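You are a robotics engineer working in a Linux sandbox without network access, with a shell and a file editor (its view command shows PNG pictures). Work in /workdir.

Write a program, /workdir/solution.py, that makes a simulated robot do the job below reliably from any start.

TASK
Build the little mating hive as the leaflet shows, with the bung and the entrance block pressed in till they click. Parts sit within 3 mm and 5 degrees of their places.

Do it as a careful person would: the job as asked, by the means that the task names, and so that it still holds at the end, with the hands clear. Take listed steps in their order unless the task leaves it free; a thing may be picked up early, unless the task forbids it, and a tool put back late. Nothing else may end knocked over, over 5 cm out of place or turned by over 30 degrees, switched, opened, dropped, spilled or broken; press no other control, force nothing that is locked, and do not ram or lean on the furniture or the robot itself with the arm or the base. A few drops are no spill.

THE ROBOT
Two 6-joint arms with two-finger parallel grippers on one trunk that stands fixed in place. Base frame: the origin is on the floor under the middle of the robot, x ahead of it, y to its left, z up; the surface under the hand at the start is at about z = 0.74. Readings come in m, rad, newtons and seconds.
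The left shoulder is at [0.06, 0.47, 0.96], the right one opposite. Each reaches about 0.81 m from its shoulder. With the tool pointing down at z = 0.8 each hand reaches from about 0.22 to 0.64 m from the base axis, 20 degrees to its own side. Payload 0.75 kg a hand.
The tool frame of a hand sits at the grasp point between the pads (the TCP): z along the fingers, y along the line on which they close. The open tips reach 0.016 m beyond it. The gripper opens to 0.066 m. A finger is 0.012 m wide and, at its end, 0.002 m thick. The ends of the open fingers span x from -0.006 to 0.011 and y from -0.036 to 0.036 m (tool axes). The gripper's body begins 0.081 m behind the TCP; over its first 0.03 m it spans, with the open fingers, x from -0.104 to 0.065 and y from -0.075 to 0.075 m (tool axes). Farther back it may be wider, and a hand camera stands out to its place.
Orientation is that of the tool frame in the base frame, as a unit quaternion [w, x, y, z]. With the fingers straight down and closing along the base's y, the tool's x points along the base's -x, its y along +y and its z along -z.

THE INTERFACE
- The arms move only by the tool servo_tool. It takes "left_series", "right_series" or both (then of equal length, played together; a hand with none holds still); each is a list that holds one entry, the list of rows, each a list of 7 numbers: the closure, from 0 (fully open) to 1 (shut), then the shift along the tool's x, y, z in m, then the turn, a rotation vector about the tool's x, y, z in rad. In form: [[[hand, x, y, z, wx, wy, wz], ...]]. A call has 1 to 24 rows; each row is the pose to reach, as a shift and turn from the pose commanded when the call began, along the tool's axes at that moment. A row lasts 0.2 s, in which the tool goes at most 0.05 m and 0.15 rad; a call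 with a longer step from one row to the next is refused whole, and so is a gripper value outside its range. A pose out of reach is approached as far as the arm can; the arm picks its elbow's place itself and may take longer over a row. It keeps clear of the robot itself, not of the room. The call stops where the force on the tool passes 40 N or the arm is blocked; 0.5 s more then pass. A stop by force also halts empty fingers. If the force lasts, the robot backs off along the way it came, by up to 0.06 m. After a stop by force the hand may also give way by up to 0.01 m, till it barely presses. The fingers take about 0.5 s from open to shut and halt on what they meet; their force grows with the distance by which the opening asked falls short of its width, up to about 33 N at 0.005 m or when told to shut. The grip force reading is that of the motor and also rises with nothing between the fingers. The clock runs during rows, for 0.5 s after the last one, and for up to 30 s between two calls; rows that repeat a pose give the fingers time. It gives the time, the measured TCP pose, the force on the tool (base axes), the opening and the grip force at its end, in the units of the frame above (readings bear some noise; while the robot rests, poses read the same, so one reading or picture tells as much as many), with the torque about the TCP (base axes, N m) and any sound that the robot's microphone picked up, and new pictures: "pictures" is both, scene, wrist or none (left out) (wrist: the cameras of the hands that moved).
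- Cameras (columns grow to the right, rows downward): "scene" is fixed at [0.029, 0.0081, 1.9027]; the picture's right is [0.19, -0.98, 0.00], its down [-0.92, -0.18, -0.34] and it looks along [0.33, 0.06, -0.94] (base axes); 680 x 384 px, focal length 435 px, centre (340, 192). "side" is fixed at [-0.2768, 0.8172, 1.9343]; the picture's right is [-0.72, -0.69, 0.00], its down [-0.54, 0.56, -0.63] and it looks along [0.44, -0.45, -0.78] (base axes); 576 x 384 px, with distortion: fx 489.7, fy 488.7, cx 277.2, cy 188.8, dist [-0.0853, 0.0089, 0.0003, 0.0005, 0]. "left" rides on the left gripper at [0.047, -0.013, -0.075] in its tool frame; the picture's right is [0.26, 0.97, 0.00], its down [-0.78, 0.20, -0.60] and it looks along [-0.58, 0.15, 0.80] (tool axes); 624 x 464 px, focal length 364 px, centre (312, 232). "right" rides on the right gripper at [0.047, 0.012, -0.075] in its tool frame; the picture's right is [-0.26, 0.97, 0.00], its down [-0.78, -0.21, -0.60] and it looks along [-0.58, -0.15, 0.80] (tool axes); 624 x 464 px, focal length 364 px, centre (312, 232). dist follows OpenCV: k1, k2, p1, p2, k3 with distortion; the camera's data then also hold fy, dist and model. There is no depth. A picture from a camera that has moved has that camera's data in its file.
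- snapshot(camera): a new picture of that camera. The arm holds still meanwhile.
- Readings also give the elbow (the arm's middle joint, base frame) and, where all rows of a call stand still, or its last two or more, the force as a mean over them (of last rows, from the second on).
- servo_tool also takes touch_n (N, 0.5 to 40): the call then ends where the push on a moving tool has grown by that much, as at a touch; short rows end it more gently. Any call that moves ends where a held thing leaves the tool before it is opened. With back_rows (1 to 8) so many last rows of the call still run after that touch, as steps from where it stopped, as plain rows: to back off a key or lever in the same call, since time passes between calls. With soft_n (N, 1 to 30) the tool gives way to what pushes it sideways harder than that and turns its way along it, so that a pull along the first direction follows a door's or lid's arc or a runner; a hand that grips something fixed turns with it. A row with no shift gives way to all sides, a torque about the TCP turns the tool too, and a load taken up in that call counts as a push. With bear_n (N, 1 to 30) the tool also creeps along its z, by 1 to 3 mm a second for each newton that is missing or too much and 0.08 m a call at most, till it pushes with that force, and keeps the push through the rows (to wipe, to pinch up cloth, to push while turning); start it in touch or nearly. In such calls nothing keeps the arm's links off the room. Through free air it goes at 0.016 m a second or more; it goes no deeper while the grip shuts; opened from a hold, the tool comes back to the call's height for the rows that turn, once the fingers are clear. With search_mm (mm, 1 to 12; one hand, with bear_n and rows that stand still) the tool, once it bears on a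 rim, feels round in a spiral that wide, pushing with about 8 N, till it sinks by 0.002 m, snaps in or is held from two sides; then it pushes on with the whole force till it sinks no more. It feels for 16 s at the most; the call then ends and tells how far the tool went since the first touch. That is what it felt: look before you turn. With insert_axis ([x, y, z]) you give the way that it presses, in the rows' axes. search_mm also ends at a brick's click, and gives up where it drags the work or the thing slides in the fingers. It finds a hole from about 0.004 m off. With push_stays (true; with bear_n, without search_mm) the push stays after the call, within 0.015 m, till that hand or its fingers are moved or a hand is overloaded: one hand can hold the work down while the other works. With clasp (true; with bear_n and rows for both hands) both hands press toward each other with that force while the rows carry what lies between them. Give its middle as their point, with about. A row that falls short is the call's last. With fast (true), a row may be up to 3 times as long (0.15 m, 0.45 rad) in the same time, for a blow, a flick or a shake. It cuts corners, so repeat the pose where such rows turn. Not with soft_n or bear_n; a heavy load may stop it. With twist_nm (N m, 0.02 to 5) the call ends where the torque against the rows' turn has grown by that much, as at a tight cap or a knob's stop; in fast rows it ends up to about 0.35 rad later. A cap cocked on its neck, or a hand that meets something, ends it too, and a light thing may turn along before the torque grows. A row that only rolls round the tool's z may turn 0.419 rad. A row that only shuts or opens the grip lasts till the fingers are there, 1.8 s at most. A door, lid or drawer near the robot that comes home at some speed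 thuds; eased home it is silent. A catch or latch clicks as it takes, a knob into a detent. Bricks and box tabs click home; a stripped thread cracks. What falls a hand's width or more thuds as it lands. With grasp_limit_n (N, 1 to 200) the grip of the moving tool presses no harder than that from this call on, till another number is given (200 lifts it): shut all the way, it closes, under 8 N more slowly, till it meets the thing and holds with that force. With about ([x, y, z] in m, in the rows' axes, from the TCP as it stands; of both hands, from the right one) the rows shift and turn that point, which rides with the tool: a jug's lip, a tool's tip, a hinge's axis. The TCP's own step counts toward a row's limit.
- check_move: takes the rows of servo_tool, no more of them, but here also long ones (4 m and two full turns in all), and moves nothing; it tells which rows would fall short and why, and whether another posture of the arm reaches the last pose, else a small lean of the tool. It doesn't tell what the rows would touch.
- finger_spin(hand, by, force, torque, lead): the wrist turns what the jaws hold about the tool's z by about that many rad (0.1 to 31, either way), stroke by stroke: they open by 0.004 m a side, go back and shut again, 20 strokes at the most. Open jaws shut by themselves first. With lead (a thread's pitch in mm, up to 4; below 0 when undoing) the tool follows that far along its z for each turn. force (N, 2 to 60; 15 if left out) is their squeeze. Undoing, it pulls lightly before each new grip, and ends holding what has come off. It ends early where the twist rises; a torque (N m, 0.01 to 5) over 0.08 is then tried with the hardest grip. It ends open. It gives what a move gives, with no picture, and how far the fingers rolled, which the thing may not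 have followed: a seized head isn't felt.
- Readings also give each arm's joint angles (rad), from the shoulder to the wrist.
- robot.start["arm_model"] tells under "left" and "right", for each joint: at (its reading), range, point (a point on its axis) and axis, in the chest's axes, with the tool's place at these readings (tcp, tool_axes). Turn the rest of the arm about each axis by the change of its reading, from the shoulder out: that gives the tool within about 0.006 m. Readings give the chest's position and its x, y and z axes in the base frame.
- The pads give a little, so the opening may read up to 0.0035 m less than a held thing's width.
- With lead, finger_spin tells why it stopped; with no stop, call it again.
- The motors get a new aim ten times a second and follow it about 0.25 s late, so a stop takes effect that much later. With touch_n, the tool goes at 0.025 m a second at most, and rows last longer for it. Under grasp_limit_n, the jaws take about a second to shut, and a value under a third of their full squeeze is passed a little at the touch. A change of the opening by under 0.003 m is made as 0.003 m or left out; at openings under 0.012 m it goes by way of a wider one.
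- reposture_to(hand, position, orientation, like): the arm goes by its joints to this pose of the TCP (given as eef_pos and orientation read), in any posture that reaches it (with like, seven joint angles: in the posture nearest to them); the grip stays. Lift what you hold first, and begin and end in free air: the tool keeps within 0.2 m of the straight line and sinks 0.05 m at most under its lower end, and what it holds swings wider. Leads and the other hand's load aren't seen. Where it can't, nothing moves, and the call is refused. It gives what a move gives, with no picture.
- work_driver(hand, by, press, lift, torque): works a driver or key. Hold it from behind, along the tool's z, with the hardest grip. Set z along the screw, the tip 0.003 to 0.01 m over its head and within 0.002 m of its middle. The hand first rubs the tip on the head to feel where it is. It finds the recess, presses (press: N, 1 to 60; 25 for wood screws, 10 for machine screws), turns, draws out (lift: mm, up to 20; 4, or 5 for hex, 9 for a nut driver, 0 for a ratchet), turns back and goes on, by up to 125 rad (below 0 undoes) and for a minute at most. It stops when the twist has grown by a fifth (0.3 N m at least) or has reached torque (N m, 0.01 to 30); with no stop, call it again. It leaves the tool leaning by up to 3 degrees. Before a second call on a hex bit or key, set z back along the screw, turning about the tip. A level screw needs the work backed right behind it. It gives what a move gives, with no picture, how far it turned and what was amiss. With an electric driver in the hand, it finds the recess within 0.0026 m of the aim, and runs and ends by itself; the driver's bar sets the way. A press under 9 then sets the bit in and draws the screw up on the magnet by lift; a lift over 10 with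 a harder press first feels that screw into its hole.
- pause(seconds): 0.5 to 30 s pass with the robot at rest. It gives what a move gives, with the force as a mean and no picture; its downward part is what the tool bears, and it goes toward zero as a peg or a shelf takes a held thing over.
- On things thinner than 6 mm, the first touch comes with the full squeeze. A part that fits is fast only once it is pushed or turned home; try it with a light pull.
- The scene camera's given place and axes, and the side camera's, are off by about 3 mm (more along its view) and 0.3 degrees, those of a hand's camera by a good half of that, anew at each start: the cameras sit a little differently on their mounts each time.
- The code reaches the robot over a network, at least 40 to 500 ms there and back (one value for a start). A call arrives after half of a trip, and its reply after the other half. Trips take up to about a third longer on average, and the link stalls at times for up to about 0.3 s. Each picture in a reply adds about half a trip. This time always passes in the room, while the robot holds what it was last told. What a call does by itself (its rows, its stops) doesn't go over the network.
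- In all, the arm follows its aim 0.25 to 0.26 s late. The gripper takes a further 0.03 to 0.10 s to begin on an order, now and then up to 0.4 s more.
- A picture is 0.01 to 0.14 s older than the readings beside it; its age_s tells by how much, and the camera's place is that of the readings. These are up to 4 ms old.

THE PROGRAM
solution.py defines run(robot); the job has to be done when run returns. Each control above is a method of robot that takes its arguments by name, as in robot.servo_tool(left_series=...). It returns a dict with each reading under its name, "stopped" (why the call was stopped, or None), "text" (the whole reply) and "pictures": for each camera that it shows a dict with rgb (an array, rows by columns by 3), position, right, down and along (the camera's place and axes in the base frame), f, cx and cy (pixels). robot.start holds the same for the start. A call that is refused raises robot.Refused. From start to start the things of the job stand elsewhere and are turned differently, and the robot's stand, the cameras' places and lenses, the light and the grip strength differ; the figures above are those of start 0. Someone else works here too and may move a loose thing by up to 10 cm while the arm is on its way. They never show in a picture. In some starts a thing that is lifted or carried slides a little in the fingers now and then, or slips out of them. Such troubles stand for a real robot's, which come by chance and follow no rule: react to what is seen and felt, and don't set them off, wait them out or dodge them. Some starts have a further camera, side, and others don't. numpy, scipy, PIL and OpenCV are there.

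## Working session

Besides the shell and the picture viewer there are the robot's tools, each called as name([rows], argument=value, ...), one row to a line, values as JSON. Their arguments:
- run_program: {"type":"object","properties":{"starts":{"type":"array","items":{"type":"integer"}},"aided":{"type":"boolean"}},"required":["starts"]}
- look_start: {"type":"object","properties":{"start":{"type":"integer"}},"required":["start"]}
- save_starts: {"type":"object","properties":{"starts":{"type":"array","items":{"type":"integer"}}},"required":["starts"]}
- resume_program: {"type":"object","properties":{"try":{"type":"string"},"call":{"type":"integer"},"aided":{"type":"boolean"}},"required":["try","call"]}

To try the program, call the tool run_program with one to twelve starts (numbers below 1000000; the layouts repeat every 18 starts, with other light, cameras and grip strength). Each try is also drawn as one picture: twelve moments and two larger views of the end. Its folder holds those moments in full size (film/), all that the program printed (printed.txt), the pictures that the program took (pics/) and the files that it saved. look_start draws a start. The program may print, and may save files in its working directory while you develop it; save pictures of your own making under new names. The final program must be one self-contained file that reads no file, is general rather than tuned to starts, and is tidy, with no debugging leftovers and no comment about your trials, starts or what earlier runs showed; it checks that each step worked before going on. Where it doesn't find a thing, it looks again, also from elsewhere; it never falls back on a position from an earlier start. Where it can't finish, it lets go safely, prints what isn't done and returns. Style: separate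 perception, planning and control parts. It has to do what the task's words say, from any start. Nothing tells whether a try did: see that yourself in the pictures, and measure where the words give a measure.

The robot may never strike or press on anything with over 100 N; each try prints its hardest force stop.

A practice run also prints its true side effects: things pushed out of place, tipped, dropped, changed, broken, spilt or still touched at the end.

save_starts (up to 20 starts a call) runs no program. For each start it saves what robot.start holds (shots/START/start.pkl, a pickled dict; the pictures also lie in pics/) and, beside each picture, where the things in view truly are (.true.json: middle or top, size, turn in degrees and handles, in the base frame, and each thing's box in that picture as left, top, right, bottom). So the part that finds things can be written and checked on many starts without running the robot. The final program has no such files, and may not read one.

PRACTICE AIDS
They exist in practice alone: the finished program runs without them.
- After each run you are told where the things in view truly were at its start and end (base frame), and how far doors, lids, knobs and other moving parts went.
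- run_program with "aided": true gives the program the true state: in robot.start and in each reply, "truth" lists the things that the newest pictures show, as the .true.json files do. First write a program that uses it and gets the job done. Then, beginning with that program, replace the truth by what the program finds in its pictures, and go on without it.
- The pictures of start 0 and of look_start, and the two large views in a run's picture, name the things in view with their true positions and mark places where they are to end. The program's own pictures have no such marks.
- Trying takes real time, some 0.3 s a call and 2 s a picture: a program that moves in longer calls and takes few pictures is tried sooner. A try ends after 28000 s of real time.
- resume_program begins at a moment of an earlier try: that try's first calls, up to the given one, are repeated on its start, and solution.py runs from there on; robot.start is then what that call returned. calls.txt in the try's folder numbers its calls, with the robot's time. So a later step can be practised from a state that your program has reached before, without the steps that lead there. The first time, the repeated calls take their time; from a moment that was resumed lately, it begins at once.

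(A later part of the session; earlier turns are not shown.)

```bash
cd /workdir; cat dev/src/45_plans.py
```

```text
# Where the fingertips bear, in the tool frame.
PAD = mm(3, 0, 12)


def tightness(gap, least, ample):
    """The cost of a narrow gap."""
    return np.where(gap < least, np.inf, np.maximum(ample - gap, 0) / (ample - least))


class Grips:
    """The ways to hold a kind of part: tool poses in its frame, and what each one costs.

    pads: (x, y, z, cost) of the point between the fingertips, in millimetres.
    headings: turns of the closing line from the part's y; leans: turns about that line.
    """

    def __init__(self, kind, width, pads, headings, leans, best_lean=0):
        self.width, self.tools, self.costs = width / 1000, [], []
        self.opening = self.width + (0.03 if kind == 'floor' else 0.014)
        body = skin(gripper_boxes(self.opening)[np.r_[3:6, 9:17]])
        for (*pad, cost), heading, lean, flip in itertools.product(pads, headings, leans, (0, np.pi)):
            tool = (mm(*pad) @ turn(2, np.radians(heading)) @ turn(1, np.radians(lean))
                    @ turn(2, flip) @ DOWN @ inverse(PAD))
            if box_distance(apply(tool, body), SHAPES[kind].bulk).min() > 0.003:
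                self.tools.append(tool)
                self.costs.append(cost + 0.25 * ((lean - best_lean) / 30) ** 2)
        self.tools, self.costs = np.array(self.tools), np.array(self.costs)

    def pair_costs(self):
        """What it costs to have two grips at once, by the gap between the hands."""
        boxes, pads = gripper_boxes(self.opening), self.tools @ PAD
        points, gaps = skin(boxes[np.r_[1:6, 12:17]], 0.03), np.zeros((len(pads), len(pads)))
        for tool, pad, row in zip(self.tools, pads, gaps):
            apart = (np.linalg.norm((pads - pad)[:, :3, 3], axis=1) > 0.02) & (pads[:, :3, 2] @ pad[:3, 2] < 0.7)
            apart &= ((pads - pad)[:, :3, 3] * (pads - pad)[:, :3, 2]).sum(1) < 0
            row[apart] = box_distance(apply(inverse(tool) @ self.tools[apart], points), boxes).min(1, initial=1)
        return tightness(np.minimum(gaps, gaps.T), 0.007, 0.016)


BAR_PADS = [(0, y, -9, abs(y) / 30) for y in (-43, -12, 0, 12, 43)]
GRIPS = {kind: Grips(kind, *rest) for kind, *rest in [
    ('floor', 26, [(107 * i, 60 * j, 122, 0) for i, j in CORNERS], (0, 90), range(-40, 41, 10)),
    ('back wall', 17, [(4, -4, 77, 0)], (0,), range(-30, 31, 10)),
    ('front wall', 17, [(4, 4, 77, 0)], (0,), range(-30, 31, 10)),
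    ('end wall', 9, [(0, 0, 80, 0)], (0,), range(-24, 25, 8)),
    ('block', 48, [(0, -9, 9, 0)], (90,), range(-40, 41, 8)),
    ('feeder', 6, [(0, 0, 84, 0)], (0,), range(-16, 17, 8)),
    ('excluder', 12, BAR_PADS, (90,), range(-55, 56, 11)),
    ('frame', 16, BAR_PADS, (90,), range(-55, 56, 11)),
    ('crown', 17, [(0, 0, 15, 0)], (0,), range(-30, 31, 10)),
    ('bung', 31.5, [(0, 0, 13.5, 0)], range(0, 180, 30), range(-20, 21, 10)),
    ('roof', 19, [(x, 0, 37, abs(x) / 25) for x in range(-45, 46, 15)], (0,), range(-40, 41, 10)),
]}

# How far above its place a part is when it first needs to be in line, and its turns that look alike.
ENTRY = {'back wall': 0.125, 'front wall': 0.125, 'end wall': 0.125, 'block': 0.0, 'feeder': 0.1,
         'excluder': 0.099, 'frame': 0.092, 'crown': 0.025, 'bung': 0.0075, 'roof': 0.02}
ALIKE = {'end wall': 2, 'feeder': 2, 'excluder': 2, 'frame': 2, 'roof': 2, 'bung': 12}


def places_of(thing):
    """The poses on the floor in which a part is in its place."""
    count = ALIKE.get(thing.kind, 1)
    return PLACES[thing.name] @ turn(2, 2 * np.pi * np.arange(count) / count)


def effort(kin, tools, rise=0.0):
    """The worse of the strains at a tool pose and some way above it."""
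    cost = strain(kin.inverse(tools))
    return np.maximum(cost, strain(kin.inverse(shift(z=rise) @ tools))) if rise else cost


@functools.cache
def crowding_costs(name):
    """What each grip on a part costs at its place, among the parts that go in before it."""
    step = list(PLACES).index(name)
    grips = GRIPS[LEAFLET[step][1]]
    points = apply(PLACES[name] @ grips.tools, skin(gripper_boxes(grips.width + 0.006), 0.012))
    gaps = [box_distance(apply(inverse(place), points), SHAPES[kind].bulk).min(1)
            for _, kind, place in [(None, 'floor', np.eye(4))] + LEAFLET[:step]]
    return grips.costs + 0.5 * tightness(np.min(gaps, axis=0), 0.0005, 0.004)


def fitting_costs(kin, thing, floors):
    """For each pose of the floor and each grip, what it costs to fit a part."""
    tools = places_of(thing)[:, None] @ GRIPS[thing.kind].tools
    cost = effort(kin, floors[..., None, None, :, :] @ tools, ENTRY[thing.kind] + 0.02)
    return cost.min(-2) + crowding_costs(thing.name)


def picking_costs(world, hand, thing, station=None):
    """For each grip, what it costs to lift a part from where it is, and the tool's pose in its frame.

    Where the arm falls short, the tool may be tipped; the part then swings into line as it is lifted.
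    """
    grips, at = GRIPS[thing.kind], world.pose(thing)
    tilts = np.radians([0, -6, 6, -12, 12, -17, 17, -22, 22])
    depth = thing.shape.bounds[2, 1] - (grips.tools[0] @ PAD)[2, 3]
    tools = (shift(z=grips.width / 2 * np.abs(np.sin(tilts))) @ grips.tools[:, None] @ PAD
             @ turn(0, tilts) @ shift(y=-depth / 2 * np.sin(tilts)) @ inverse(PAD))
    cost = effort(hand.kin, at @ tools, 0.03) + (tilts / np.radians(12)) ** 2 + 0.4 * (tilts != 0)
    tools = tools[np.arange(len(tools)), cost.argmin(1)]
    gaps = hand_room(world, hand, thing, station).tool_clearance(at @ tools)
    return cost.min(1) + 0.3 * tightness(gaps, 0.0005, 0.005), tools


def hand_room(world, hand, thing, station=None):
    """The room for an open hand that takes a thing or lets it go, with the hive at its station if given."""
    skip = [thing] + [world['floor']] * (station is not None)
    room = Room(world, hand, skip, GRIPS[thing.kind].opening, held=[], other_arm=False)
    if station is not None:
        room.obstacles.append((inverse(station), SHAPES['floor'].bounds[None]))
    return room


def cheapest(costs, limit=60):
    """The indices of the lowest finite costs, in their order."""
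    order = np.argsort(costs, axis=None)[:limit]
    return [np.unravel_index(k, costs.shape) for k in order if np.isfinite(costs.flat[k])]


def meeting_costs(world, thing, offers):
    """What passing a part on costs for each of the right hand's grips, of the left's, and each pose."""
    left, right = (world.hands[name] for name in HANDS)
    grips = GRIPS[thing.kind]
    x, y, yaw = np.meshgrid([0.3, 0.36, 0.42], [-0.12, -0.04, 0.04], np.radians(np.arange(0, 360, 15)))
    poses = (shift(x, y, 0.92 - thing.shape.bounds[2, 0]) @ turn(2, yaw)).reshape(-1, 4, 4)
    taking = (effort(left.kin, poses @ grips.tools[:, None], 0.04)
              + fitting_costs(left.kin, thing, world.pose(world['floor']))[:, None])
    giving = effort(right.kin, poses @ grips.tools[offers, None], 0.04)
    return giving[:, None] + grips.pair_costs[offers, :, None] + taking, poses


def footprint(boxes, step=0.024):
    """Points spread over the ground that some boxes cover."""
    flat = np.array(boxes)
    flat[:, 2] = 0
    return np.unique(skin(flat, step), axis=0)


class GapMap:
    """The distance over the table to the nearest of some boxes, given as (pose, boxes)."""

    CELL, ORIGIN, SIZE = 0.004, np.array([0.0, -0.6]), (250, 370)

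    def __init__(self, obstacles):
        free = np.ones(self.SIZE, 'u1')
        for at, boxes in obstacles:
            for xs, ys, _ in boxes:
                corners = apply(at, np.c_[xs[[0, 0, 1, 1]], ys[[0, 1, 1, 0]], np.zeros(4)])
                cv2.fillConvexPoly(free, self.cells(corners)[:, ::-1].copy(), 0)
        self.gaps = self.CELL * (cv2.distanceTransform(free, cv2.DIST_L2, 5)
                                 - cv2.distanceTransform(1 - free, cv2.DIST_L2, 5))

    def cells(self, points):
        return np.round((points[..., :2] - self.ORIGIN) / self.CELL).astype('i4')

    def gap(self, poses, points):
        """The least distance of some points, for each pose of their frame."""
        cells = np.clip(self.cells(apply(poses, points)), 0, np.subtract(self.SIZE, 1))
        return self.gaps[cells[..., 0], cells[..., 1]].min(-1)


class Floorplan:
    """The floor's cheapest way over the table to a station where the left arm can fit every part."""

    XS, YS = np.arange(0.32, 0.68, 0.02), np.arange(-0.06, 0.38, 0.02)
    YAWS = np.radians(np.arange(-180, 180, 15))
    BASE = SHAPES['floor'].bulk[:2]
    PORCH = np.array([[(-0.07, 0.07), (-0.205, 0), (0, 0)]])

    def __init__(self, world):
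        self.world = world
        self.movable = {'crown': 0.9, 'feeder': 0.3, 'block': 0.3, 'bung': 0.3}
        self.poses = on_table(*np.meshgrid(self.XS, self.YS, self.YAWS, indexing='ij'))
        away = np.linalg.norm(self.poses[..., :2, 3] - world.hands['left'].kin.shoulder[:2], axis=-1)
        near = (away > 0.39) & (away < 0.55)
        self.work = np.full(near.shape, np.inf)
        self.work[near] = np.concatenate([self.work_cost(some) for some in np.array_split(self.poses[near], 8)])

    def work_cost(self, floors):
        world = self.world
        names = ('back wall', 'left wall', 'right wall', 'front wall', 'block', 'feeder')
        cost = sum(fitting_costs(world.hands['left'].kin, world[name], floors).min(-1) for name in names)
        from_right = np.linalg.norm(floors[..., :2, 3] - world.hands['right'].kin.shoulder[:2], axis=-1)
        return cost + 8 * np.maximum(from_right - 0.74, 0)

    def crowding(self, floors):
        """What passing through a pose costs, and what staying there does."""
        world = self.world
        base, porch = footprint(self.BASE, 0.03), footprint(self.PORCH, 0.036)
        fixed = [(world.pose(thing), thing.shape.bulk) for thing in world.lying()
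                 if thing.name not in ('floor', *self.movable)]
        fixed = GapMap(fixed + [(np.eye(4), np.array([ROBOT_BOXES[0]] + world.keep_out))])
        gap = fixed.gap(floors, base)
        outside = np.maximum(world.front_edge + 0.005 - apply(floors, base)[..., 0].min(-1), 0)
        passing = 0.15 * (np.maximum(0.027 - gap, 0) / 0.015) ** 3 + (outside / 0.04) ** 2
        gap = np.minimum(gap, fixed.gap(floors, porch) + 0.005)
        staying = 0.3 * (np.maximum(0.032 - gap, 0) / 0.015) ** 3 + (outside / 0.025) ** 2
        for name, cost in self.movable.items():
            in_way = GapMap([(world.pose(world[name]), world[name].shape.bulk)]).gap(floors, base) < 0.018
            passing, staying = passing + cost / 6 * in_way, staying + cost * in_way
        return passing, staying

    def plan(self):
        """The poses from here to the station, and how much going there gains over staying."""
        here = self.world.pose(self.world['floor'])
        passing, staying = self.crowding(self.poses)
        value = self.work + staying
        moves = [m for m in itertools.product((-1, 0, 1), repeat=3) if any(m)]
        choice = np.full(value.shape, -1)
        for _ in range(30):
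            ahead = np.pad(np.pad(value + passing, [(1, 1), (1, 1), (0, 0)], constant_values=np.inf),
                           [(0, 0), (0, 0), (1, 1)], 'wrap')
            for number, move in enumerate(moves):
                cost = np.roll(ahead, np.negative(move), (0, 1, 2))[1:-1, 1:-1, 1:-1]
                cost = cost + 0.03 * np.linalg.norm(np.multiply(move, [1, 1, 2]))
                choice[cost < value] = number
                value = np.minimum(value, cost)
        cell = np.array([np.abs(self.XS - here[0, 3]).argmin(), np.abs(self.YS - here[1, 3]).argmin(),
                         np.abs(wrap(self.YAWS - yaw_of(here))).argmin()])
        way = []
        while choice[tuple(cell)] >= 0:
            cell = (cell + moves[choice[tuple(cell)]]) % value.shape
            way.append(self.poses[tuple(cell)])
        way = np.array(way or [self.poses[tuple(cell)]])
        return way, float(self.work_cost(here) + self.crowding(here)[1] - value[tuple(cell)])

    @classmethod
    def swept(cls, way, thing):
        """The ground that a thing has to leave to the floor, and to the hand that fits the block."""
        tall = thing.shape.bounds[2, 1] > 0.05
        return GapMap([(at, cls.BASE) for at in way] + [(way[-1], cls.PORCH)] * int(tall))


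def plan_stroke(world, way):
    """The grip on a post that draws the floor farthest along its way, and the poses it goes through."""
    floor, hand, grips = world['floor'], world.hands['left'], GRIPS['floor']
    here = world.pose(floor)
    turned = np.abs(np.cumsum(wrap(np.diff(yaw_of(np.r_[here[None], way])))))
    poses = np.r_[here[None], way[:max(np.searchsorted(np.maximum.accumulate(turned), 1.15), 1)]]
    tools = poses @ grips.tools[:, None]
    cost = np.maximum.accumulate(effort(hand.kin, tools, 0.04), axis=1)[:, 1:]
    pull = (poses[1:, :2, 3] - here[:2, 3]) @ (tools[:, 0, :2, 3] - here[:2, 3]).T
    cost = cost + grips.costs[:, None] - 0.5 * np.arange(len(poses) - 1) - 30 * pull.T
    room = hand_room(world, hand, floor)
    for k, last in cheapest(cost):
        if room.tool_clearance(tools[k, :last + 2]).min() > 0.012:
            return grips.tools[k], poses[1:last + 2]
    raise Trouble('no post of the floor can be reached')


def plan_parking(world, thing, way):
    """Plans to set a part down off the floor's way, where the left hand can take it as it needs to.

    If the left hand can't reach the part now, the right sets it where it can.
    Returns the hand, the grip's number, the tool's pose in the part's frame, and the part's new pose.
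    """
    grips, left = GRIPS[thing.kind], world.hands['left']
    hand, (picking, tools) = left, picking_costs(world, left, thing)
    if picking.min() > 3:
        other = picking_costs(world, world.other(left), thing)
        if other[0].min() < picking.min():
            hand, (picking, tools) = world.other(left), other
    x, y, yaw = np.meshgrid(np.arange(0.22, 0.62, 0.02), np.arange(-0.2, 0.72, 0.02),
                            np.radians(np.arange(0, 360 / ALIKE.get(thing.kind, 1), 30)))
    poses, points = on_table(x, y, yaw).reshape(-1, 4, 4), footprint(thing.shape.bulk, 0.04)
    gap = GapMap([(world.pose(other), other.shape.bulk)
                  for other in world.lying() if other is not thing]).gap(poses, points)
    cost = 0.4 * tightness(gap, 0.018, 0.05) + np.linalg.norm(poses[:, :2, 3] - world.pose(thing)[:2, 3], axis=1)
    unfit = np.inf if hand is left else 4
    cost += np.minimum(0.5 * tightness(Floorplan.swept(way, thing).gap(poses, points), 0.025, 0.05), unfit)
    xs, ys, _ = apply(poses, points).T
    keep = np.isfinite(cost) & (xs.min(0) > world.front_edge + 0.015) & (ys.max(0) < world.left_edge - 0.02)
    poses, cost = poses[keep], cost[keep]
    fitting = fitting_costs(left.kin, thing, way[-1])
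    later = effort(left.kin, poses[:, None] @ grips.tools, 0.03)
    downs = effort(hand.kin, poses[:, None] @ grips.tools, 0.03) + grips.costs + picking
    spare = unfit + 3 * later.min(1)
    later += fitting - fitting.min()
    now, then = hand_room(world, hand, thing), hand_room(world, left, thing, way[-1])
    order = np.argsort(cost + downs.min(1) + np.minimum(later.min(1), spare))
    for some in np.array_split(order, len(order) // 150 + 1):
        down, up = downs[some].argmin(1), later[some].argmin(1)
        raised = shift(z=0.015) @ poses[some]
        total = later[some, up] + tightness(then.tool_clearance(raised @ grips.tools[up]), 0.01, 0.016)
        total = np.minimum(np.where(total < 2, total, np.inf), spare[some]) + cost[some] + downs[some, down]
        total += tightness(now.tool_clearance(raised @ grips.tools[down]), 0.01, 0.016)
        for k, in cheapest(total, 1):
            return hand, down[k], tools[down[k]], poses[some[k]]
    raise Trouble(f'no free place for the {thing.name}')


def needs_parking(world, thing, way, margin=0.014):
    """Whether a part lies in the floor's way, or where the left hand couldn't take it as it needs to."""
    left = world.hands['left']
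    if Floorplan.swept(way, thing).gap(world.pose(thing), footprint(thing.shape.bulk)) < margin:
        return True
    fitting = fitting_costs(left.kin, thing, way[-1])
    return not (picking_costs(world, left, thing, way[-1])[0] + fitting).min() < fitting.min() + 3


def plan_view(hand, room, target, distance, height, beside=None, avoid=()):
    """A posture from which a hand's camera has a point in view.

    distance and height (the angle over the table) are those wished for; `beside` is a
    posture to keep near, `avoid` are postures that have been tried.
    """
    far, rise, around, roll = (a.ravel() for a in np.meshgrid(
        distance * np.array([1, 1.25, 1.55]), np.radians([28, 38, 50, 62, 76]),
        np.radians(np.arange(0, 360, 15)), np.radians(np.arange(0, 360, 30))))
    cameras = (shift(*target) @ turn(2, around) @ turn(1, np.pi / 2 - rise) @ shift(z=far)
               @ turn(0, np.pi) @ turn(2, roll) @ turn(0, -0.12))
    q = hand.kin.inverse(cameras @ inverse(hand.camera))
    cost = strain(q) + 2 * (far / distance - 1) + 2 * (rise - height) ** 2 + 0.1 * q[:, 3] ** 2
    if beside is not None:
        cost += 1.5 * np.linalg.norm((q - beside) * JOINT_REACH, axis=1)
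    for tried in avoid:
        cost += 3 * (np.linalg.norm(cameras[:, :3, 3] - (hand.kin.forward(tried) @ hand.camera)[:3, 3],
                                    axis=1) < 0.1)
    order = [k for k, in cheapest(np.nan_to_num(cost, nan=np.inf, posinf=np.inf), 400)]
    for some in np.array_split(order, 20):
        clear = some[room.clearance(q[some]) > 0.032] if len(some) else []
        if len(clear):
            return q[clear[0]]
    raise Trouble(f'the {hand.name} camera finds no place to look from')
```

```bash
cd /workdir; cat dev/src/50_control.py dev/hooks.py dev/s1.py dev/mk.sh dev/build.sh
```

```text
# ============================================================ control

class Stopped(Trouble):
    """The robot ended a move early."""


class Arm:
    """Drives one arm along joint paths and makes up for the play in its joints.

    A joint comes to rest short of its aim by `bias + play * direction`; both
    are learnt from the readings after each free move.
    """

    PLAY = np.array([0.002, 0.02, 0.009, 0.004, 0.004, 0.004])

    def __init__(self, rig, hand):
        self.rig, self.world, self.hand, self.kin = rig, rig.world, hand, hand.kin
        self.closure = 0.0
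        self.aim = self.kin.inverse(pose(DOWN[:3, :3], self.kin.forward(hand.q)[:3, 3]))
        if not np.abs(self.aim - hand.q).max() < 0.1:
            self.aim = hand.q.copy()
        self.side = np.zeros(6)
        self.lag = np.c_[np.zeros(6), self.PLAY]
        self.lag_doubt = np.array([np.diag([0.008, 0.25 * play]) ** 2 for play in self.PLAY])

    @property
    def q(self):
        return self.world.joints(self.hand)

    @property
    def pose(self):
        return self.world.pose(self.hand)

    def solve(self, poses):
        q = self.kin.inverse(poses)
        if np.isnan(q).any():
            raise Trouble(f'out of the {self.hand.name} arm\'s reach')
        return q

    def aims(self, postures, step):
        """The joint aims, one for each row, that take the arm through true postures."""
        corners = np.vstack([self.q, postures])
        tools = self.kin.forward(corners)
        moves = [difference(b, a) for a, b in zip(tools[:-1], tools[1:])]
        rows = np.maximum([max(np.linalg.norm(m[:3]) / step, np.linalg.norm(m[3:]) / 0.12) for m in moves],
                          np.abs(np.diff(corners, axis=0) * [0.5, 0.5, 0.4, 0.4, 0.25, 0.2]).max(1) / step)
        marks = np.r_[0, np.cumsum(rows)]
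        times = np.linspace(0, marks[-1], int(marks[-1]) + 2)
        path = np.stack([np.interp(times, marks, joint) for joint in corners.T], 1)
        aims, turned = [], path[0]
        for q in path[1:]:
            moving = np.abs(q - turned) > 0.0006
            self.side = np.where(moving, np.sign(q - turned), self.side)
            turned = np.where(moving, q, turned)
            aims.append(q - self.world.correction(self.hand) + self.lag[:, 0] + self.lag[:, 1] * self.side)
        return aims

    def learn(self, before):
        """Updates bias and play from where the joints have come to rest."""
        moved = self.hand.q - before
        for j, (lag, doubt) in enumerate(zip(self.lag, self.lag_doubt)):
            doubt[0, 0] += 0.0008 ** 2 + 0.006 ** 2 * min(np.abs(moved).max(), 1)
            sense = np.array([1, self.side[j]])
            gain = doubt @ sense / (sense @ doubt @ sense + 0.0015 ** 2)
            lag += gain * (self.aim[j] - self.hand.q[j] - sense @ lag)
            doubt -= np.outer(gain, sense @ doubt)
            lag[1] = np.clip(lag[1], 0.3 * self.PLAY[j], 1.8 * self.PLAY[j])

    def follow(self, postures, step=0.03, free=True, rest=0):
        before = self.hand.q
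        aims = self.aims(postures, step)
        self.rig.play({self: aims + aims[-1:] * rest})
        if free:
            self.learn(before)

    def straight(self, goal, step=0.015, free=True):
        self.follow(self.solve(line(self.pose, goal)), step, free)

    def travel(self, goal):
        """Goes to a posture by a clear way."""
        self.follow(Room(self.world, self.hand).route(self.q, goal, self.world.random), rest=2)

    def error(self, goal, point=np.eye(4)):
        """How far a frame that rides with the tool is from where the tool's goal puts it."""
        return difference(goal @ point, self.pose @ point)

    def settle(self, goal, within=0.001, point=np.eye(4), tries=5):
        """Corrects the pose till the readings agree with the goal."""
        for _ in range(tries):
            error = self.error(goal, point)
            if max(np.linalg.norm(error * [1, 1, 0.5, 0, 0, 0]), 0.08 * np.linalg.norm(error[3:])) < within:
                return
            self.follow(self.solve(goal[None]), 0.01)

    def lift(self, way, least=0.0, step=0.015):
        """Moves straight by a vector, or as far along it as the arm goes with ease."""
        q = self.kin.inverse(line(self.pose, shift(*way) @ self.pose, 0.005))
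        count = np.argmin(np.r_[strain(q) < max(strain(self.q), 1) + 1.5, False])
        if count < len(q) * least / np.linalg.norm(way):
            raise Trouble(f'the {self.hand.name} hand cannot draw back')
        if count:
            self.follow(q[:count], step)

    def relax(self):
        """Takes the push off: aims at where the arm is."""
        self.side = np.zeros(6)
        self.rig.play({self: [self.hand.q + self.lag[:, 0]]})

    def prepare(self, opening):
        """Sets the fingers' opening for the next move."""
        self.closure = float(np.clip(1 - opening / FULL_OPENING, 0, 1))

    def grip(self, opening, **options):
        self.prepare(opening)
        self.rig.play({self: [self.aim] * 2}, **options)


class Rig:
    """The robot: sends rows, keeps the world's readings up to date, takes pictures."""

    def __init__(self, robot, world):
        self.robot, self.world, self.heard = robot, world, ''
        self.read(robot.start)
        self.arms = {name: Arm(self, hand) for name, hand in world.hands.items()}
        for name in HANDS:
            self.picture(name, robot.start['pictures'].get(name))

    def read(self, reply):
        """Joint angles are read coarsely, so the finer reading of the TCP refines them."""
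        weights = np.repeat([1 / 0.0001, 1 / 0.0006], 3)
        for name, hand in self.world.hands.items():
            q = np.delete(reply[name + '_joint angles'], 2)
            axes = Rotation.from_quat(np.roll(reply[name + '_orientation'], -1)).as_matrix()
            gap = difference(pose(axes, reply[name + '_eef_pos']), hand.kin.forward(q))
            system = np.r_[hand.kin.jacobian(q) * weights[:, None], np.eye(6) / 0.0005]
            hand.q = q + np.linalg.lstsq(system, np.r_[gap * weights, np.zeros(6)], rcond=None)[0]
            hand.opening = reply[name + '_width']
        self.heard += reply['text'].lower()

    def play(self, aims, **options):
        """Sends joint aims for one or both arms as rows of tool poses."""
        length = max(map(len, aims.values()))
        joints = np.stack([[arm.aim] + rows + rows[-1:] * (length - len(rows)) for arm, rows in aims.items()], 1)
        path = []
        for a, b in zip(joints[:-1], joints[1:]):
            moves = np.array([difference(arm.kin.forward(v), arm.kin.forward(u)) for arm, u, v in zip(aims, a, b)])
            parts = (np.linalg.norm(moves.reshape(-1, 2, 3), axis=2) / [0.045, 0.13]).max()
            path += list(np.linspace(a, b, int(parts) + 2)[1:])
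        for rows in np.array_split(path, len(path) // 23 + 1):
            series = {}
            for k, arm in enumerate(aims):
                steps = inverse(arm.kin.forward(arm.aim)) @ arm.kin.forward(rows[:, k])
                series[arm.hand.name + '_series'] = [[[arm.closure] + to_vector(s).tolist() for s in steps]]
            reply = self.robot.servo_tool(**series, **options)
            self.read(reply)
            for k, arm in enumerate(aims):
                arm.aim = arm.hand.q.copy() if reply['stopped'] else rows[-1, k]
                arm.lag_doubt[:, 0, 0] += 0.01 ** 2 * bool(reply['stopped'])
            if reply['stopped']:
                raise Stopped(reply['stopped'])

    def picture(self, camera, data=None):
        if data is None:
            data = self.robot.snapshot(camera=camera)['pictures'][camera]
        hand = self.world.hands.get(camera)
        picture = Picture(data, hand)
        if hand:
            if hand.camera is None:
                hand.camera = inverse(hand.kin.forward(hand.q)) @ picture.given
            self.world.age(hand)
        return picture


# ---------------------------------------------------------------- dev hooks
import sys, types, pickle, io, base64, traceback, time, zlib
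np.set_printoptions(suppress=True, linewidth=200, precision=1)
_m = types.ModuleType('sol'); sys.modules['sol'] = _m
for _k, _v in list(globals().items()):
    if isinstance(_v, type) and _v.__module__ == World.__module__ and _k != 'World': _v.__module__ = 'sol'; setattr(_m, _k, _v)
World.__module__ = 'sol'; _m.World = World
D = types.SimpleNamespace(n=0, t=0, log=open('log.txt', 'w'), rec=[], job=None, truth={}, depth=0, fits=0, draw='fail')
def log(*a): print('%d %.0fs' % (D.n, D.t), ' ' * D.depth, *a, file=D.log, flush=True)
class Spy:
    def __init__(s, robot): s.r = robot; s.start = robot.start; s.Refused = robot.Refused
    def __getattr__(s, name):
        def call(**k):
            D.n += 1
            r = getattr(s.r, name)(**k); D.t = r.get('time', D.t)
            for t in r.get('truth') or []: D.truth[t['name'] + (str(round(t['centre'][1], 1)) if 'white end' in t['name'] or 'comb frame' in t['name'] else '')] = t
            if name != 'snapshot':
                rec = {a: b for a, b in r.items() if a not in ('pictures', 'truth', 'text')}; rec['n'] = D.n; rec['opts'] = {a: b for a, b in k.items() if 'series' not in a}
                rec['moved'] = [h for h in HANDS if h + '_series' in k]; D.rec.append(rec)
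                extra = [l for l in r['text'].split('\n') if not l.startswith(('time', 'left_', 'right_', 'chest', 'truth'))]
                if r['stopped'] or any(w in r['text'] for w in ('click', 'thud', 'sound', 'crack', 'heard')): log('!!', r['stopped'], extra)
            return r
        return call
_play = Rig.play
def play(s, aims, **o):
    try: _play(s, aims, **o)
    finally:
        for h, a in s.arms.items(): D.rec[-1][h + '_aim'] = a.aim.copy(); D.rec[-1][h + '_q'] = a.hand.q.copy(); D.rec[-1][h + '_side'] = a.side.copy(); D.rec[-1][h + '_lag'] = a.lag.copy()
Rig.play = play
def overlay(w, pic, things):
    im = np.clip(pic.rgb * 1.2, 0, 255).astype('u1'); C = w.camera(pic)
    for t in things:
        m, h, o = w.outline(t, pic, w.x)
        for a, b in zip(pic.project(C, m - h * .6)[0], pic.project(C, m + h * .6)[0]): cv2.line(im, tuple((a * 16).astype(int)), tuple((b * 16).astype(int)), (0, 255, 255), 1, cv2.LINE_AA, 4)
    return im[..., ::-1]
_picture = Rig.picture
def picture(s, camera, data=None):
    p = _picture(s, camera, data); p.n = D.n; return p
Rig.picture = picture
_fit = World.fit
def fit(w, things, pictures):
    m = _fit(w, things, pictures)
    log('fit' if m else 'FAIL', things[0].name, [p.n for p in pictures], w.report)
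    for p in pictures:
        if m or getattr(p, 'drawn', 0) == 0:
            p.drawn = 1; cv2.imwrite('o%04d.jpg' % p.n, overlay(w, p, w.known()), [1, 85])
            if not m: open('w%04d.pkl' % p.n, 'wb').write(dumps(w))
    return m
World.fit = fit
def traced(cls, *names):
    for name in names:
        def wrap_(f, name=name):
            def g(s, *a, **k):
                log(name, *[getattr(x, 'name', None) or x.hand.name for x in a if isinstance(x, (Thing, Arm))], *[x for x in a if isinstance(x, str)]); D.depth += 1
                try: return f(s, *a, **k)
                except Trouble as e: log('TROUBLE in', name, e); raise
                finally: D.depth -= 1
            return g
        if hasattr(cls, name): setattr(cls, name, wrap_(getattr(cls, name)))
traced(Handling, 'pick', 'set_down', 'pass_on', 'let_go'); traced(Job, 'park_part', 'drag', 'build', 'recover'); traced(Lookout, 'locate', 'overview')
_close = Handling.close_on
def close_on(s, arm, thing, grip, *a):
    log('close err', to_vector(inverse(grip @ PAD) @ s.world.relative(arm.hand, thing) @ PAD) * 1e3, 'lean %.0f' % np.degrees(np.arccos(-grip[2, 2])), 'q', (arm.q * 100).round().astype(int))
    try: _close(s, arm, thing, grip, *a)
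    finally: log('width %.1f' % (arm.hand.opening * 1e3))
Handling.close_on = close_on
_held = Handling.check_held
def check_held(s, thing, pictures):
    a = s.world.relative(thing, thing.parent); _held(s, thing, pictures); b = s.world.relative(thing, thing.parent)
    log('held moved', to_vector(inverse(PAD) @ b @ inverse(a) @ PAD) * 1e3, 'w %.1f' % (thing.parent.opening * 1e3))
Handling.check_held = check_held
_look = Fitting.look
def look(s, *a, **k):
    r = _look(s, *a, **k); log('offset', s.offset() * 1e3, '+-', (s.world.spread(s.thing, s.floor, s.foot) * 1e3).round(2).tolist()); return r
Fitting.look = look
class Pk(pickle.Pickler):
    def persistent_id(s, o):
        if isinstance(o, Spy): return 'robot'
        if isinstance(o, Shape): return next(k for k, v in SHAPES.items() if v is o)
def dumps(o): b = io.BytesIO(); Pk(b).dump(o); return zlib.compress(b.getvalue())
def loads(b, robot=None):
    u = pickle.Unpickler(io.BytesIO(zlib.decompress(b))); u.persistent_load = lambda k: robot if k == 'robot' else SHAPES[k]; return u.load()
def checkpoint(tag, *extra):
    open('ck%04d.pkl' % D.n, 'wb').write(dumps((D.n, D.job, tag, extra))); log('CHECKPOINT', tag)
    pickle.dump(D.rec, open('rec.pkl', 'wb'))
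RESUME = None
def run(robot):
    spy = Spy(robot); tag, extra = None, ()
    if RESUME: D.n, D.job, tag, extra = loads(base64.b64decode(RESUME), spy); D.job.rig.read(robot.start)
    else: D.job = Job(spy)
    try: script(D.job, tag, *extra)
    except Exception: log(traceback.format_exc()); print(D.n, traceback.format_exc()[-500:]); checkpoint('crash')
    pickle.dump(D.rec, open('rec.pkl', 'wb'))
STOP='block'
def script(job, tag):
    if tag is None:
        job.lookout.first_survey(); checkpoint('survey'); tag='survey'
    if tag=='survey':
        job.attempt(job.bring_floor); tag='back wall'
    names=list(PLACES)
    for name in names[names.index(tag):]:
        checkpoint(name)
        if name==STOP: break
        job.attempt(job.build, name)
#!/bin/bash
# usage: dev/mk.sh script.py [runs/X/ckNNNN.pkl]
cd /workdir; dev/build.sh dev/hooks.py dev/$1
if [ -n "$2" ]; then echo "RESUME = '$(base64 -w0 $2)'" >> solution.py; fi
python -m py_compile solution.py
#!/bin/bash
# usage: dev/build.sh [extra dev files...]  -> solution.py ; dev/sol.py is always the bare program
cd /workdir; cat dev/src/*.py > dev/sol.py; cat dev/sol.py "$@" > solution.py
```

```bash
cd /workdir; cat dev/src/60_job.py
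```

```text
# ============================================================ the job

# How far a pose may be off: along x, y, z in metres and about them in radians.
LYING = np.array([0.005, 0.005, 0.0002, 0.001, 0.001, 0.04])
NUDGED = np.array([0.0006, 0.0006, 0, 0, 0, 0.004])
SLOTTED = np.array([0.001, 0.001, 0.0002, 0.008, 0.008, 0.005])
GRIPPED = np.array([0.0012, 0.0004, 0.0015, 0.015, 0.025, 0.015])
SEATED = np.array([0.0007, 0.0007, 0.0004, 0.006, 0.006, 0.008])


class Lookout:
    """Finds things: over the whole table with the scene camera, and closely with the hands' cameras."""

    ORDER = ('roof', 'rack', 'holder', 'floor', 'crown', 'feeder', 'block', 'bung')

    def __init__(self, rig):
        self.rig, self.world = rig, rig.world

    def park(self):
        for arm in self.rig.arms.values():
            if np.abs(arm.q - PARKED).max() > 0.2:
                arm.travel(PARKED)

    def overview(self):
        self.park()
        picture = self.rig.picture('scene')
        return Survey(picture, picture.given)

    def detect(self, survey, thing, around=None):
        """Searches a picture for a thing that stands on the table, clear of the others."""
        others = GapMap([(self.world.pose(other), other.shape.bounds[None])
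                         for other in self.world.lying() if other is not thing])

        def allowed(points):
            near = around is None or np.linalg.norm(points - around[:3, 3], axis=-1) < 0.14
            return near & (others.gap(np.eye(4), points[..., None, :]) > 0.008)

        return survey.find(Template(self.world, thing), allowed)

    def first_survey(self):
        world = self.world
        world.keep_out = [np.array([(0.2, 1), (-1, 1), (0, 0.9)])]
        survey = self.overview()
        for name in self.ORDER:
            thing = world[name]
            world.put(thing, None, np.eye(4), LYING)
            for part, (stand, slot) in SLOTS.items():
                if stand == name:
                    world.put(world[part], thing, slot, SLOTTED)
            score, thing.local = self.detect(survey, thing)
        points = np.concatenate([apply(world.pose(thing), thing.shape.skin) for thing in world.lying()])
        world.front_edge, world.left_edge = survey.table_edges(points[:, 0].min(), points[:, 1].max())
        x, y = world.pose(world['floor'])[:2, 3]
        world.keep_out = [np.array([(x + 0.175, 1.2), (y - 0.22, y + 0.22), (0, 1.1)])]

    def group(self, thing):
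        """A thing first, then all that stands together with it."""
        base = thing
        while isinstance(base.parent, Thing):
            base = base.parent
        return [thing] + [other for other in [base] + self.world.riders(base) if other is not thing]

    def confirm(self, thing, pictures):
        """Whether the pictures show a thing that stands about where it is thought to."""
        world, group = self.world, self.group(thing)
        if world.fit(group, pictures):
            return True
        base = next(other for other in group if other.parent is None)
        group = [base] + [other for other in group if other is not base]
        turns = [0, np.pi] if base.name == 'block' else [0]
        if world.search(group, pictures, None, world.pose(base) @ turn(2, np.array(turns)), 1.5 * LYING):
            return True
        score, at = self.detect(Survey(pictures[0], world.camera(pictures[0])), base, world.pose(base))
        return score > 0.3 and bool(world.search(group, pictures, None, [at], LYING))

    def view(self, arm, target, distance=0.22, height=1.0, room=None, avoid=()):
        """Takes a hand to where its camera sees a point."""
        room = room or Room(self.world, arm.hand)
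        arm.travel(plan_view(arm.hand, room, target, distance, height, arm.q, avoid))

    def locate(self, arm, thing):
        """Looks at a thing with a hand's camera, from several places if need be."""
        tried = []
        for _ in range(3):
            target = apply(self.world.pose(thing), thing.shape.bounds.mean(1)[None])[0]
            arm.prepare(FULL_OPENING)
            self.view(arm, target, 0.2 + 0.3 * np.ptp(thing.shape.bounds[0]), avoid=tried)
            if self.confirm(thing, [self.rig.picture(arm.hand.name)]):
                return
            tried.append(arm.q)
        raise Trouble(f'the {thing.name} is not where it was')


class Handling:
    """Takes parts up, passes them on and sets them down."""

    def __init__(self, rig, lookout):
        self.rig, self.world, self.lookout = rig, rig.world, lookout

    def reach(self, arm, thing, tool, opening, look):
        """Brings the open fingers round a thing, checking on it from just above."""
        back = shift(z=-0.045)
        arm.prepare(opening)
        arm.travel(arm.solve(self.world.pose(thing) @ tool @ back))
        for _ in range(3):
            look()
            off = arm.error(self.world.pose(thing) @ tool @ back)
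            if np.linalg.norm(off[:3]) < 0.005:
                break
            arm.straight(self.world.pose(thing) @ tool @ back)
        goal = self.world.pose(thing) @ tool
        arm.straight(goal @ shift(z=-0.03), 0.01)
        arm.settle(goal @ shift(z=-0.03), 0.0015, tries=2)
        arm.straight(goal, 0.01)
        arm.settle(goal, 0.0015, tries=2)

    def close_on(self, arm, thing, grip, limit=200):
        """Shuts the fingers and takes the thing to be held in the given grip."""
        world, width = self.world, GRIPS[thing.kind].width
        arm.grip(0, grasp_limit_n=limit)
        if not width - 0.0045 < arm.hand.opening < width + (0.003 if limit == 200 else 0.012):
            raise Trouble(f'the fingers have missed the {thing.name}')
        off = to_vector(inverse(grip @ PAD) @ world.relative(arm.hand, thing) @ PAD) * [1, 0, 1, 0, 1, 0]
        pad = grip @ PAD @ from_vector(off)
        world.put(thing, arm.hand, PAD @ inverse(pad), GRIPPED * (1 if limit == 200 else 2), pad)

    def loosen(self, thing, share):
        """Allows for a held part having moved in the fingers."""
        self.world.doubt(thing, GRIPPED * share, self.world.relative(thing.parent, thing) @ PAD)

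    def check_held(self, thing, pictures):
        """Finds how a part sits in the fingers now."""
        world, hand = self.world, thing.parent
        if hand.opening < GRIPS[thing.kind].width - 0.0045:
            raise Trouble(f'the {thing.name} has slipped from the fingers')
        if world.fit([thing], pictures):
            return
        held = world.relative(thing, hand)
        guesses = [PAD @ turn(1, swing) @ inverse(PAD) @ held for swing in (0, -0.15, 0.15, -0.35, 0.35)]
        if not world.search([thing], pictures, hand, guesses, GRIPPED * [3, 1, 3, 1.5, 3, 1.5], inverse(held) @ PAD):
            raise Trouble(f'the {thing.name} is not seen in the fingers')

    def pick(self, arm, thing, number, tool):
        world, grips = self.world, GRIPS[thing.kind]

        def look():
            if not self.lookout.confirm(thing, [self.rig.picture(arm.hand.name)]):
                raise Trouble(f'the {thing.name} is not under the hand')

        self.reach(arm, thing, tool, grips.opening, look)
        rise = 0.03 if thing.parent is None else 0.11
        tipped = not np.allclose(tool, grips.tools[number])
        self.close_on(arm, thing, grips.tools[number], 10 if tipped else 200)
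        arm.lift([0, 0, 0.024], 0.015, 0.008)
        if tipped:
            arm.grip(0, grasp_limit_n=200)
        arm.lift(world.pose(thing)[:3, 2] * (rise - 0.024))
        self.check_held(thing, [self.rig.picture(arm.hand.name)])

    def let_go(self, arm, thing, parent, spread, gap=0.012):
        """Opens the fingers, leaves the thing to its new support, and draws back."""
        world = self.world
        local = world.relative(thing, parent)
        arm.relax()
        arm.grip(GRIPS[thing.kind].width + gap)
        if parent is None:
            local = on_table(*local[:2, 3], yaw_of(local))
        world.put(thing, parent, local, spread)
        arm.lift(-0.05 * arm.pose[:3, 2], 0.03)

    def set_down(self, arm, thing, at):
        def tool(rise):
            return shift(z=rise) @ at @ self.world.relative(arm.hand, thing)

        arm.travel(arm.solve(tool(0.035)))
        self.check_held(thing, [self.rig.picture(arm.hand.name)])
        arm.straight(tool(0.008), 0.01)
        arm.straight(tool(-0.003), 0.005, free=False)
        self.let_go(arm, thing, None, 0.5 * LYING)

    def pass_on(self, thing, number):
        """The right hand, holding a part in the grip of this number, gives it to the left."""
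        world, grips = self.world, GRIPS[thing.kind]
        left, right = self.rig.arms.values()
        costs, poses = meeting_costs(world, thing, [number])
        held = world.relative(right.hand, thing)
        for _, k, i in cheapest(costs):
            if Room(world, right.hand, other_arm=False).tool_clearance(poses[i] @ held) > 0.025:
                break
        else:
            raise Trouble(f'no place to pass the {thing.name} on')
        self.make_way(left, right, right.solve(poses[i] @ held))
        right.travel(right.solve(poses[i] @ held))
        self.loosen(thing, 0.5)
        self.reach(left, thing, grips.tools[k], grips.opening,
                   lambda: self.check_held(thing, [self.rig.picture(name) for name in HANDS]))
        self.close_on(left, thing, grips.tools[k])
        right.grip(grips.opening + 0.01)
        right.lift(-0.06 * right.pose[:3, 2], 0.03)

    def make_way(self, arm, mover, posture):
        """Draws an arm back if the other one needs its place."""
        room = Room(self.world, arm.hand)
        room.add_arm(mover.hand, posture, mover.hand.opening)
        for thing in self.world.riders(mover.hand):
            room.add(thing, mover.kin.forward(posture) @ self.world.relative(thing, mover.hand))
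        if room.clearance(arm.q)[0] < 0.04:
            arm.travel(READY)


class Job:
    def __init__(self, robot):
        self.world = World()
        self.rig = Rig(robot, self.world)
        self.left, self.right = self.rig.arms.values()
        self.lookout = Lookout(self.rig)
        self.handling = Handling(self.rig, self.lookout)
        self.floor = self.world['floor']

    def activate(self, arm):
        """Gets the other arm out of the way of one that is to work on the table."""
        other = self.right if arm is self.left else self.left
        if other.pose[1, 3] * other.kin.sign > -0.35:
            other.travel(READY)

    def park_part(self, thing, way):
        world = self.world
        arm = self.rig.arms[plan_parking(world, thing, way)[0].name]
        self.activate(arm)
        self.lookout.locate(arm, thing)
        hand, number, tool, at = plan_parking(world, thing, way)
        if hand is arm.hand:
            self.handling.pick(arm, thing, number, tool)
            self.handling.set_down(arm, thing, at)

    def drag(self, way):
        world, arm, floor = self.world, self.left, self.floor
        tool, poses = plan_stroke(world, way)

        def look():
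            if not self.lookout.confirm(floor, [self.rig.picture('left')]):
                raise Trouble('the floor is not under the hand')

        self.handling.reach(arm, floor, tool, GRIPS['floor'].opening, look)
        arm.grip(0)
        start = world.pose(floor)
        held = world.relative(floor, arm.hand)
        corners = np.r_[start[None], poses] @ inverse(held)
        arm.follow(arm.solve(np.concatenate([line(a, b) for a, b in zip(corners, corners[1:])])), 0.008, False, 3)
        at = arm.pose @ held
        arm.relax()
        arm.grip(FULL_OPENING)
        arm.lift([0, 0, 0.05], 0.025)
        post = shift(*(tool @ PAD)[:2, 3])
        lag = np.sign(wrap(yaw_of(start) - yaw_of(at))) * np.radians([4, 12, -4, 20, 28, -12])
        at = on_table(*at[:2, 3], yaw_of(at))
        world.put(floor, None, at, LYING)
        self.lookout.view(arm, at[:3, 3] + [0, 0, 0.06], 0.28)
        pictures = [self.rig.picture('left')]
        if not world.search([floor], pictures, None, at @ post @ turn(2, lag) @ inverse(post), LYING, post):
            if not self.lookout.confirm(floor, pictures):
                raise Trouble('the floor is lost from sight')

    def bring_floor(self):
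        world = self.world
        plan = Floorplan(world)
        self.lookout.locate(self.left, self.floor)
        for _ in range(16):
            way, gain = plan.plan()
            if gain < 0.45:
                way = world.pose(self.floor)[None]
            in_way = [world[name] for name in plan.movable if gain >= 0.45 and needs_parking(world, world[name], way)]
            if in_way:
                self.park_part(in_way[0], way)
            elif gain >= 0.45:
                self.activate(self.left)
                self.drag(way)
            else:
                return

    def recover(self):
        """Gets the hands clear after trouble, and looks for whatever has fallen or moved."""
        world, lost = self.world, []
        for arm in self.rig.arms.values():
            held = world.riders(arm.hand)
            if held and arm.hand.opening < GRIPS[held[0].kind].width - 0.0045:
                at = world.pose(held[0])
                world.put(held[0], None, on_table(*at[:2, 3], yaw_of(at)), LYING)
                lost, held = lost + held, []
            if not held:
                arm.grip(arm.hand.opening + 0.012)
            arm.lift([0, 0, 0.13 if held else 0.06])
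        if lost:
            survey = self.lookout.overview()
            for thing in lost:
                score, at = self.lookout.detect(survey, thing, world.pose(thing))
                print('dropped', thing.name, score, at[:3, 3])
                world.put(thing, None, at, LYING)
                if score < 0.45:
                    raise RuntimeError('lost')

    def attempt(self, step, *arguments):
        for _ in range(3):
            try:
                return step(*arguments)
            except Trouble as trouble:
                print(trouble)
                self.recover()
        raise Trouble('giving up')

    def fetch(self, thing):
        """Gets a part into the left hand, held as its place asks."""
        world, handling, grips = self.world, self.handling, GRIPS[thing.kind]
        if thing.parent is self.left.hand:
            return
        if thing.kind in ('excluder', 'frame', 'roof'):
            self.lookout.locate(self.right, thing)
            picking, tools = picking_costs(world, self.right.hand, thing)
            costs = picking + meeting_costs(world, thing, slice(None))[0].min((1, 2)) + 0.3 * grips.costs
            handling.pick(self.right, thing, costs.argmin(), tools[costs.argmin()])
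            handling.pass_on(thing, costs.argmin())
            return
        for _ in range(3):
            station = world.pose(self.floor)
            if thing.parent is None and needs_parking(world, thing, station[None], 0.0):
                self.park_part(thing, station[None])
        self.lookout.locate(self.left, thing)
        picking, tools = picking_costs(world, self.left.hand, thing)
        costs = picking + fitting_costs(self.left.kin, thing, world.pose(self.floor))
        handling.pick(self.left, thing, costs.argmin(), tools[costs.argmin()])

    def build(self, name):
        self.fetch(self.world[name])
        Fitting(self, self.world[name]).lower_in()


class Fitting:
    """Fits the part that the left hand holds, while the right hand's camera watches."""

    def __init__(self, job, thing):
        self.job, self.world, self.rig, self.thing = job, job.world, job.rig, thing
        self.arm, self.floor, self.entry = job.left, job.floor, ENTRY[thing.kind]
        places = places_of(thing)
        tools = self.world.pose(self.floor) @ places @ self.world.relative(self.arm.hand, thing)
        self.place = places[effort(self.arm.kin, tools, self.entry + 0.02).argmin()]
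        self.foot = shift(z=thing.shape.bounds[2, 0])

    def tool(self, rise):
        """The tool's pose that has the part this far above its place."""
        return (self.world.pose(self.floor) @ shift(z=rise) @ self.place
                @ self.world.relative(self.arm.hand, self.thing))

    def offset(self):
        """The part's foot against its place: shifts and turns in the part's axes."""
        return to_vector(inverse(self.place @ self.foot) @ self.world.relative(self.thing, self.floor) @ self.foot)

    def post_watch(self):
        right = self.job.right
        room = Room(self.world, right.hand)
        for rise in (0, self.entry + 0.03):
            room.add_arm(self.arm.hand, self.arm.solve(self.tool(rise)), FULL_OPENING)
            room.add(self.thing, self.world.pose(self.floor) @ shift(z=rise) @ self.place)
        target = (self.world.pose(self.floor) @ shift(z=self.entry) @ self.place @ self.foot)[:3, 3]
        right.prepare(FULL_OPENING)
        self.job.lookout.view(right, target, 0.24, 0.7, room)

    def look(self):
        pictures = [self.rig.picture(name) for name in HANDS]
        if not self.job.lookout.confirm(self.floor, pictures):
            raise Trouble('the hive is not where it was')
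        self.job.handling.check_held(self.thing, pictures)

    def lower_in(self):
        arm, world, entry = self.arm, self.world, self.entry
        self.post_watch()
        arm.travel(arm.solve(self.tool(entry + 0.03)))
        self.job.handling.loosen(self.thing, 0.5)
        self.look()
        for attempt in range(8):
            arm.straight(self.tool(entry + 0.008), 0.008)
            self.look()
            point = world.relative(self.thing, arm.hand) @ self.foot
            for rise in (0.006, 0.0045, 0.003):
                arm.settle(self.tool(entry + rise), 0.0004, point, 2)
            arm.straight(self.tool(entry - 0.008), 0.003, free=False)
            self.job.handling.loosen(self.thing, 0.7)
            world.doubt(self.floor, NUDGED)
            self.look()
            off = self.offset()
            if off[2] + np.abs(off[4:2:-1]) @ self.thing.shape.bounds[:2, 1] < entry - 0.002:
                break
        else:
            raise Trouble(f'the {self.thing.name} does not go in')
        arm.straight(self.tool(-0.004), 0.008, free=False)
        self.job.handling.let_go(arm, self.thing, self.floor, SEATED, 0.007)
        world.put(self.thing, self.floor, self.place, SEATED)
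        world.doubt(self.floor, 3 * NUDGED)
        if not self.job.lookout.confirm(self.thing, [self.rig.picture(name) for name in HANDS]):
            raise Trouble(f'the {self.thing.name} is not in its place')
```

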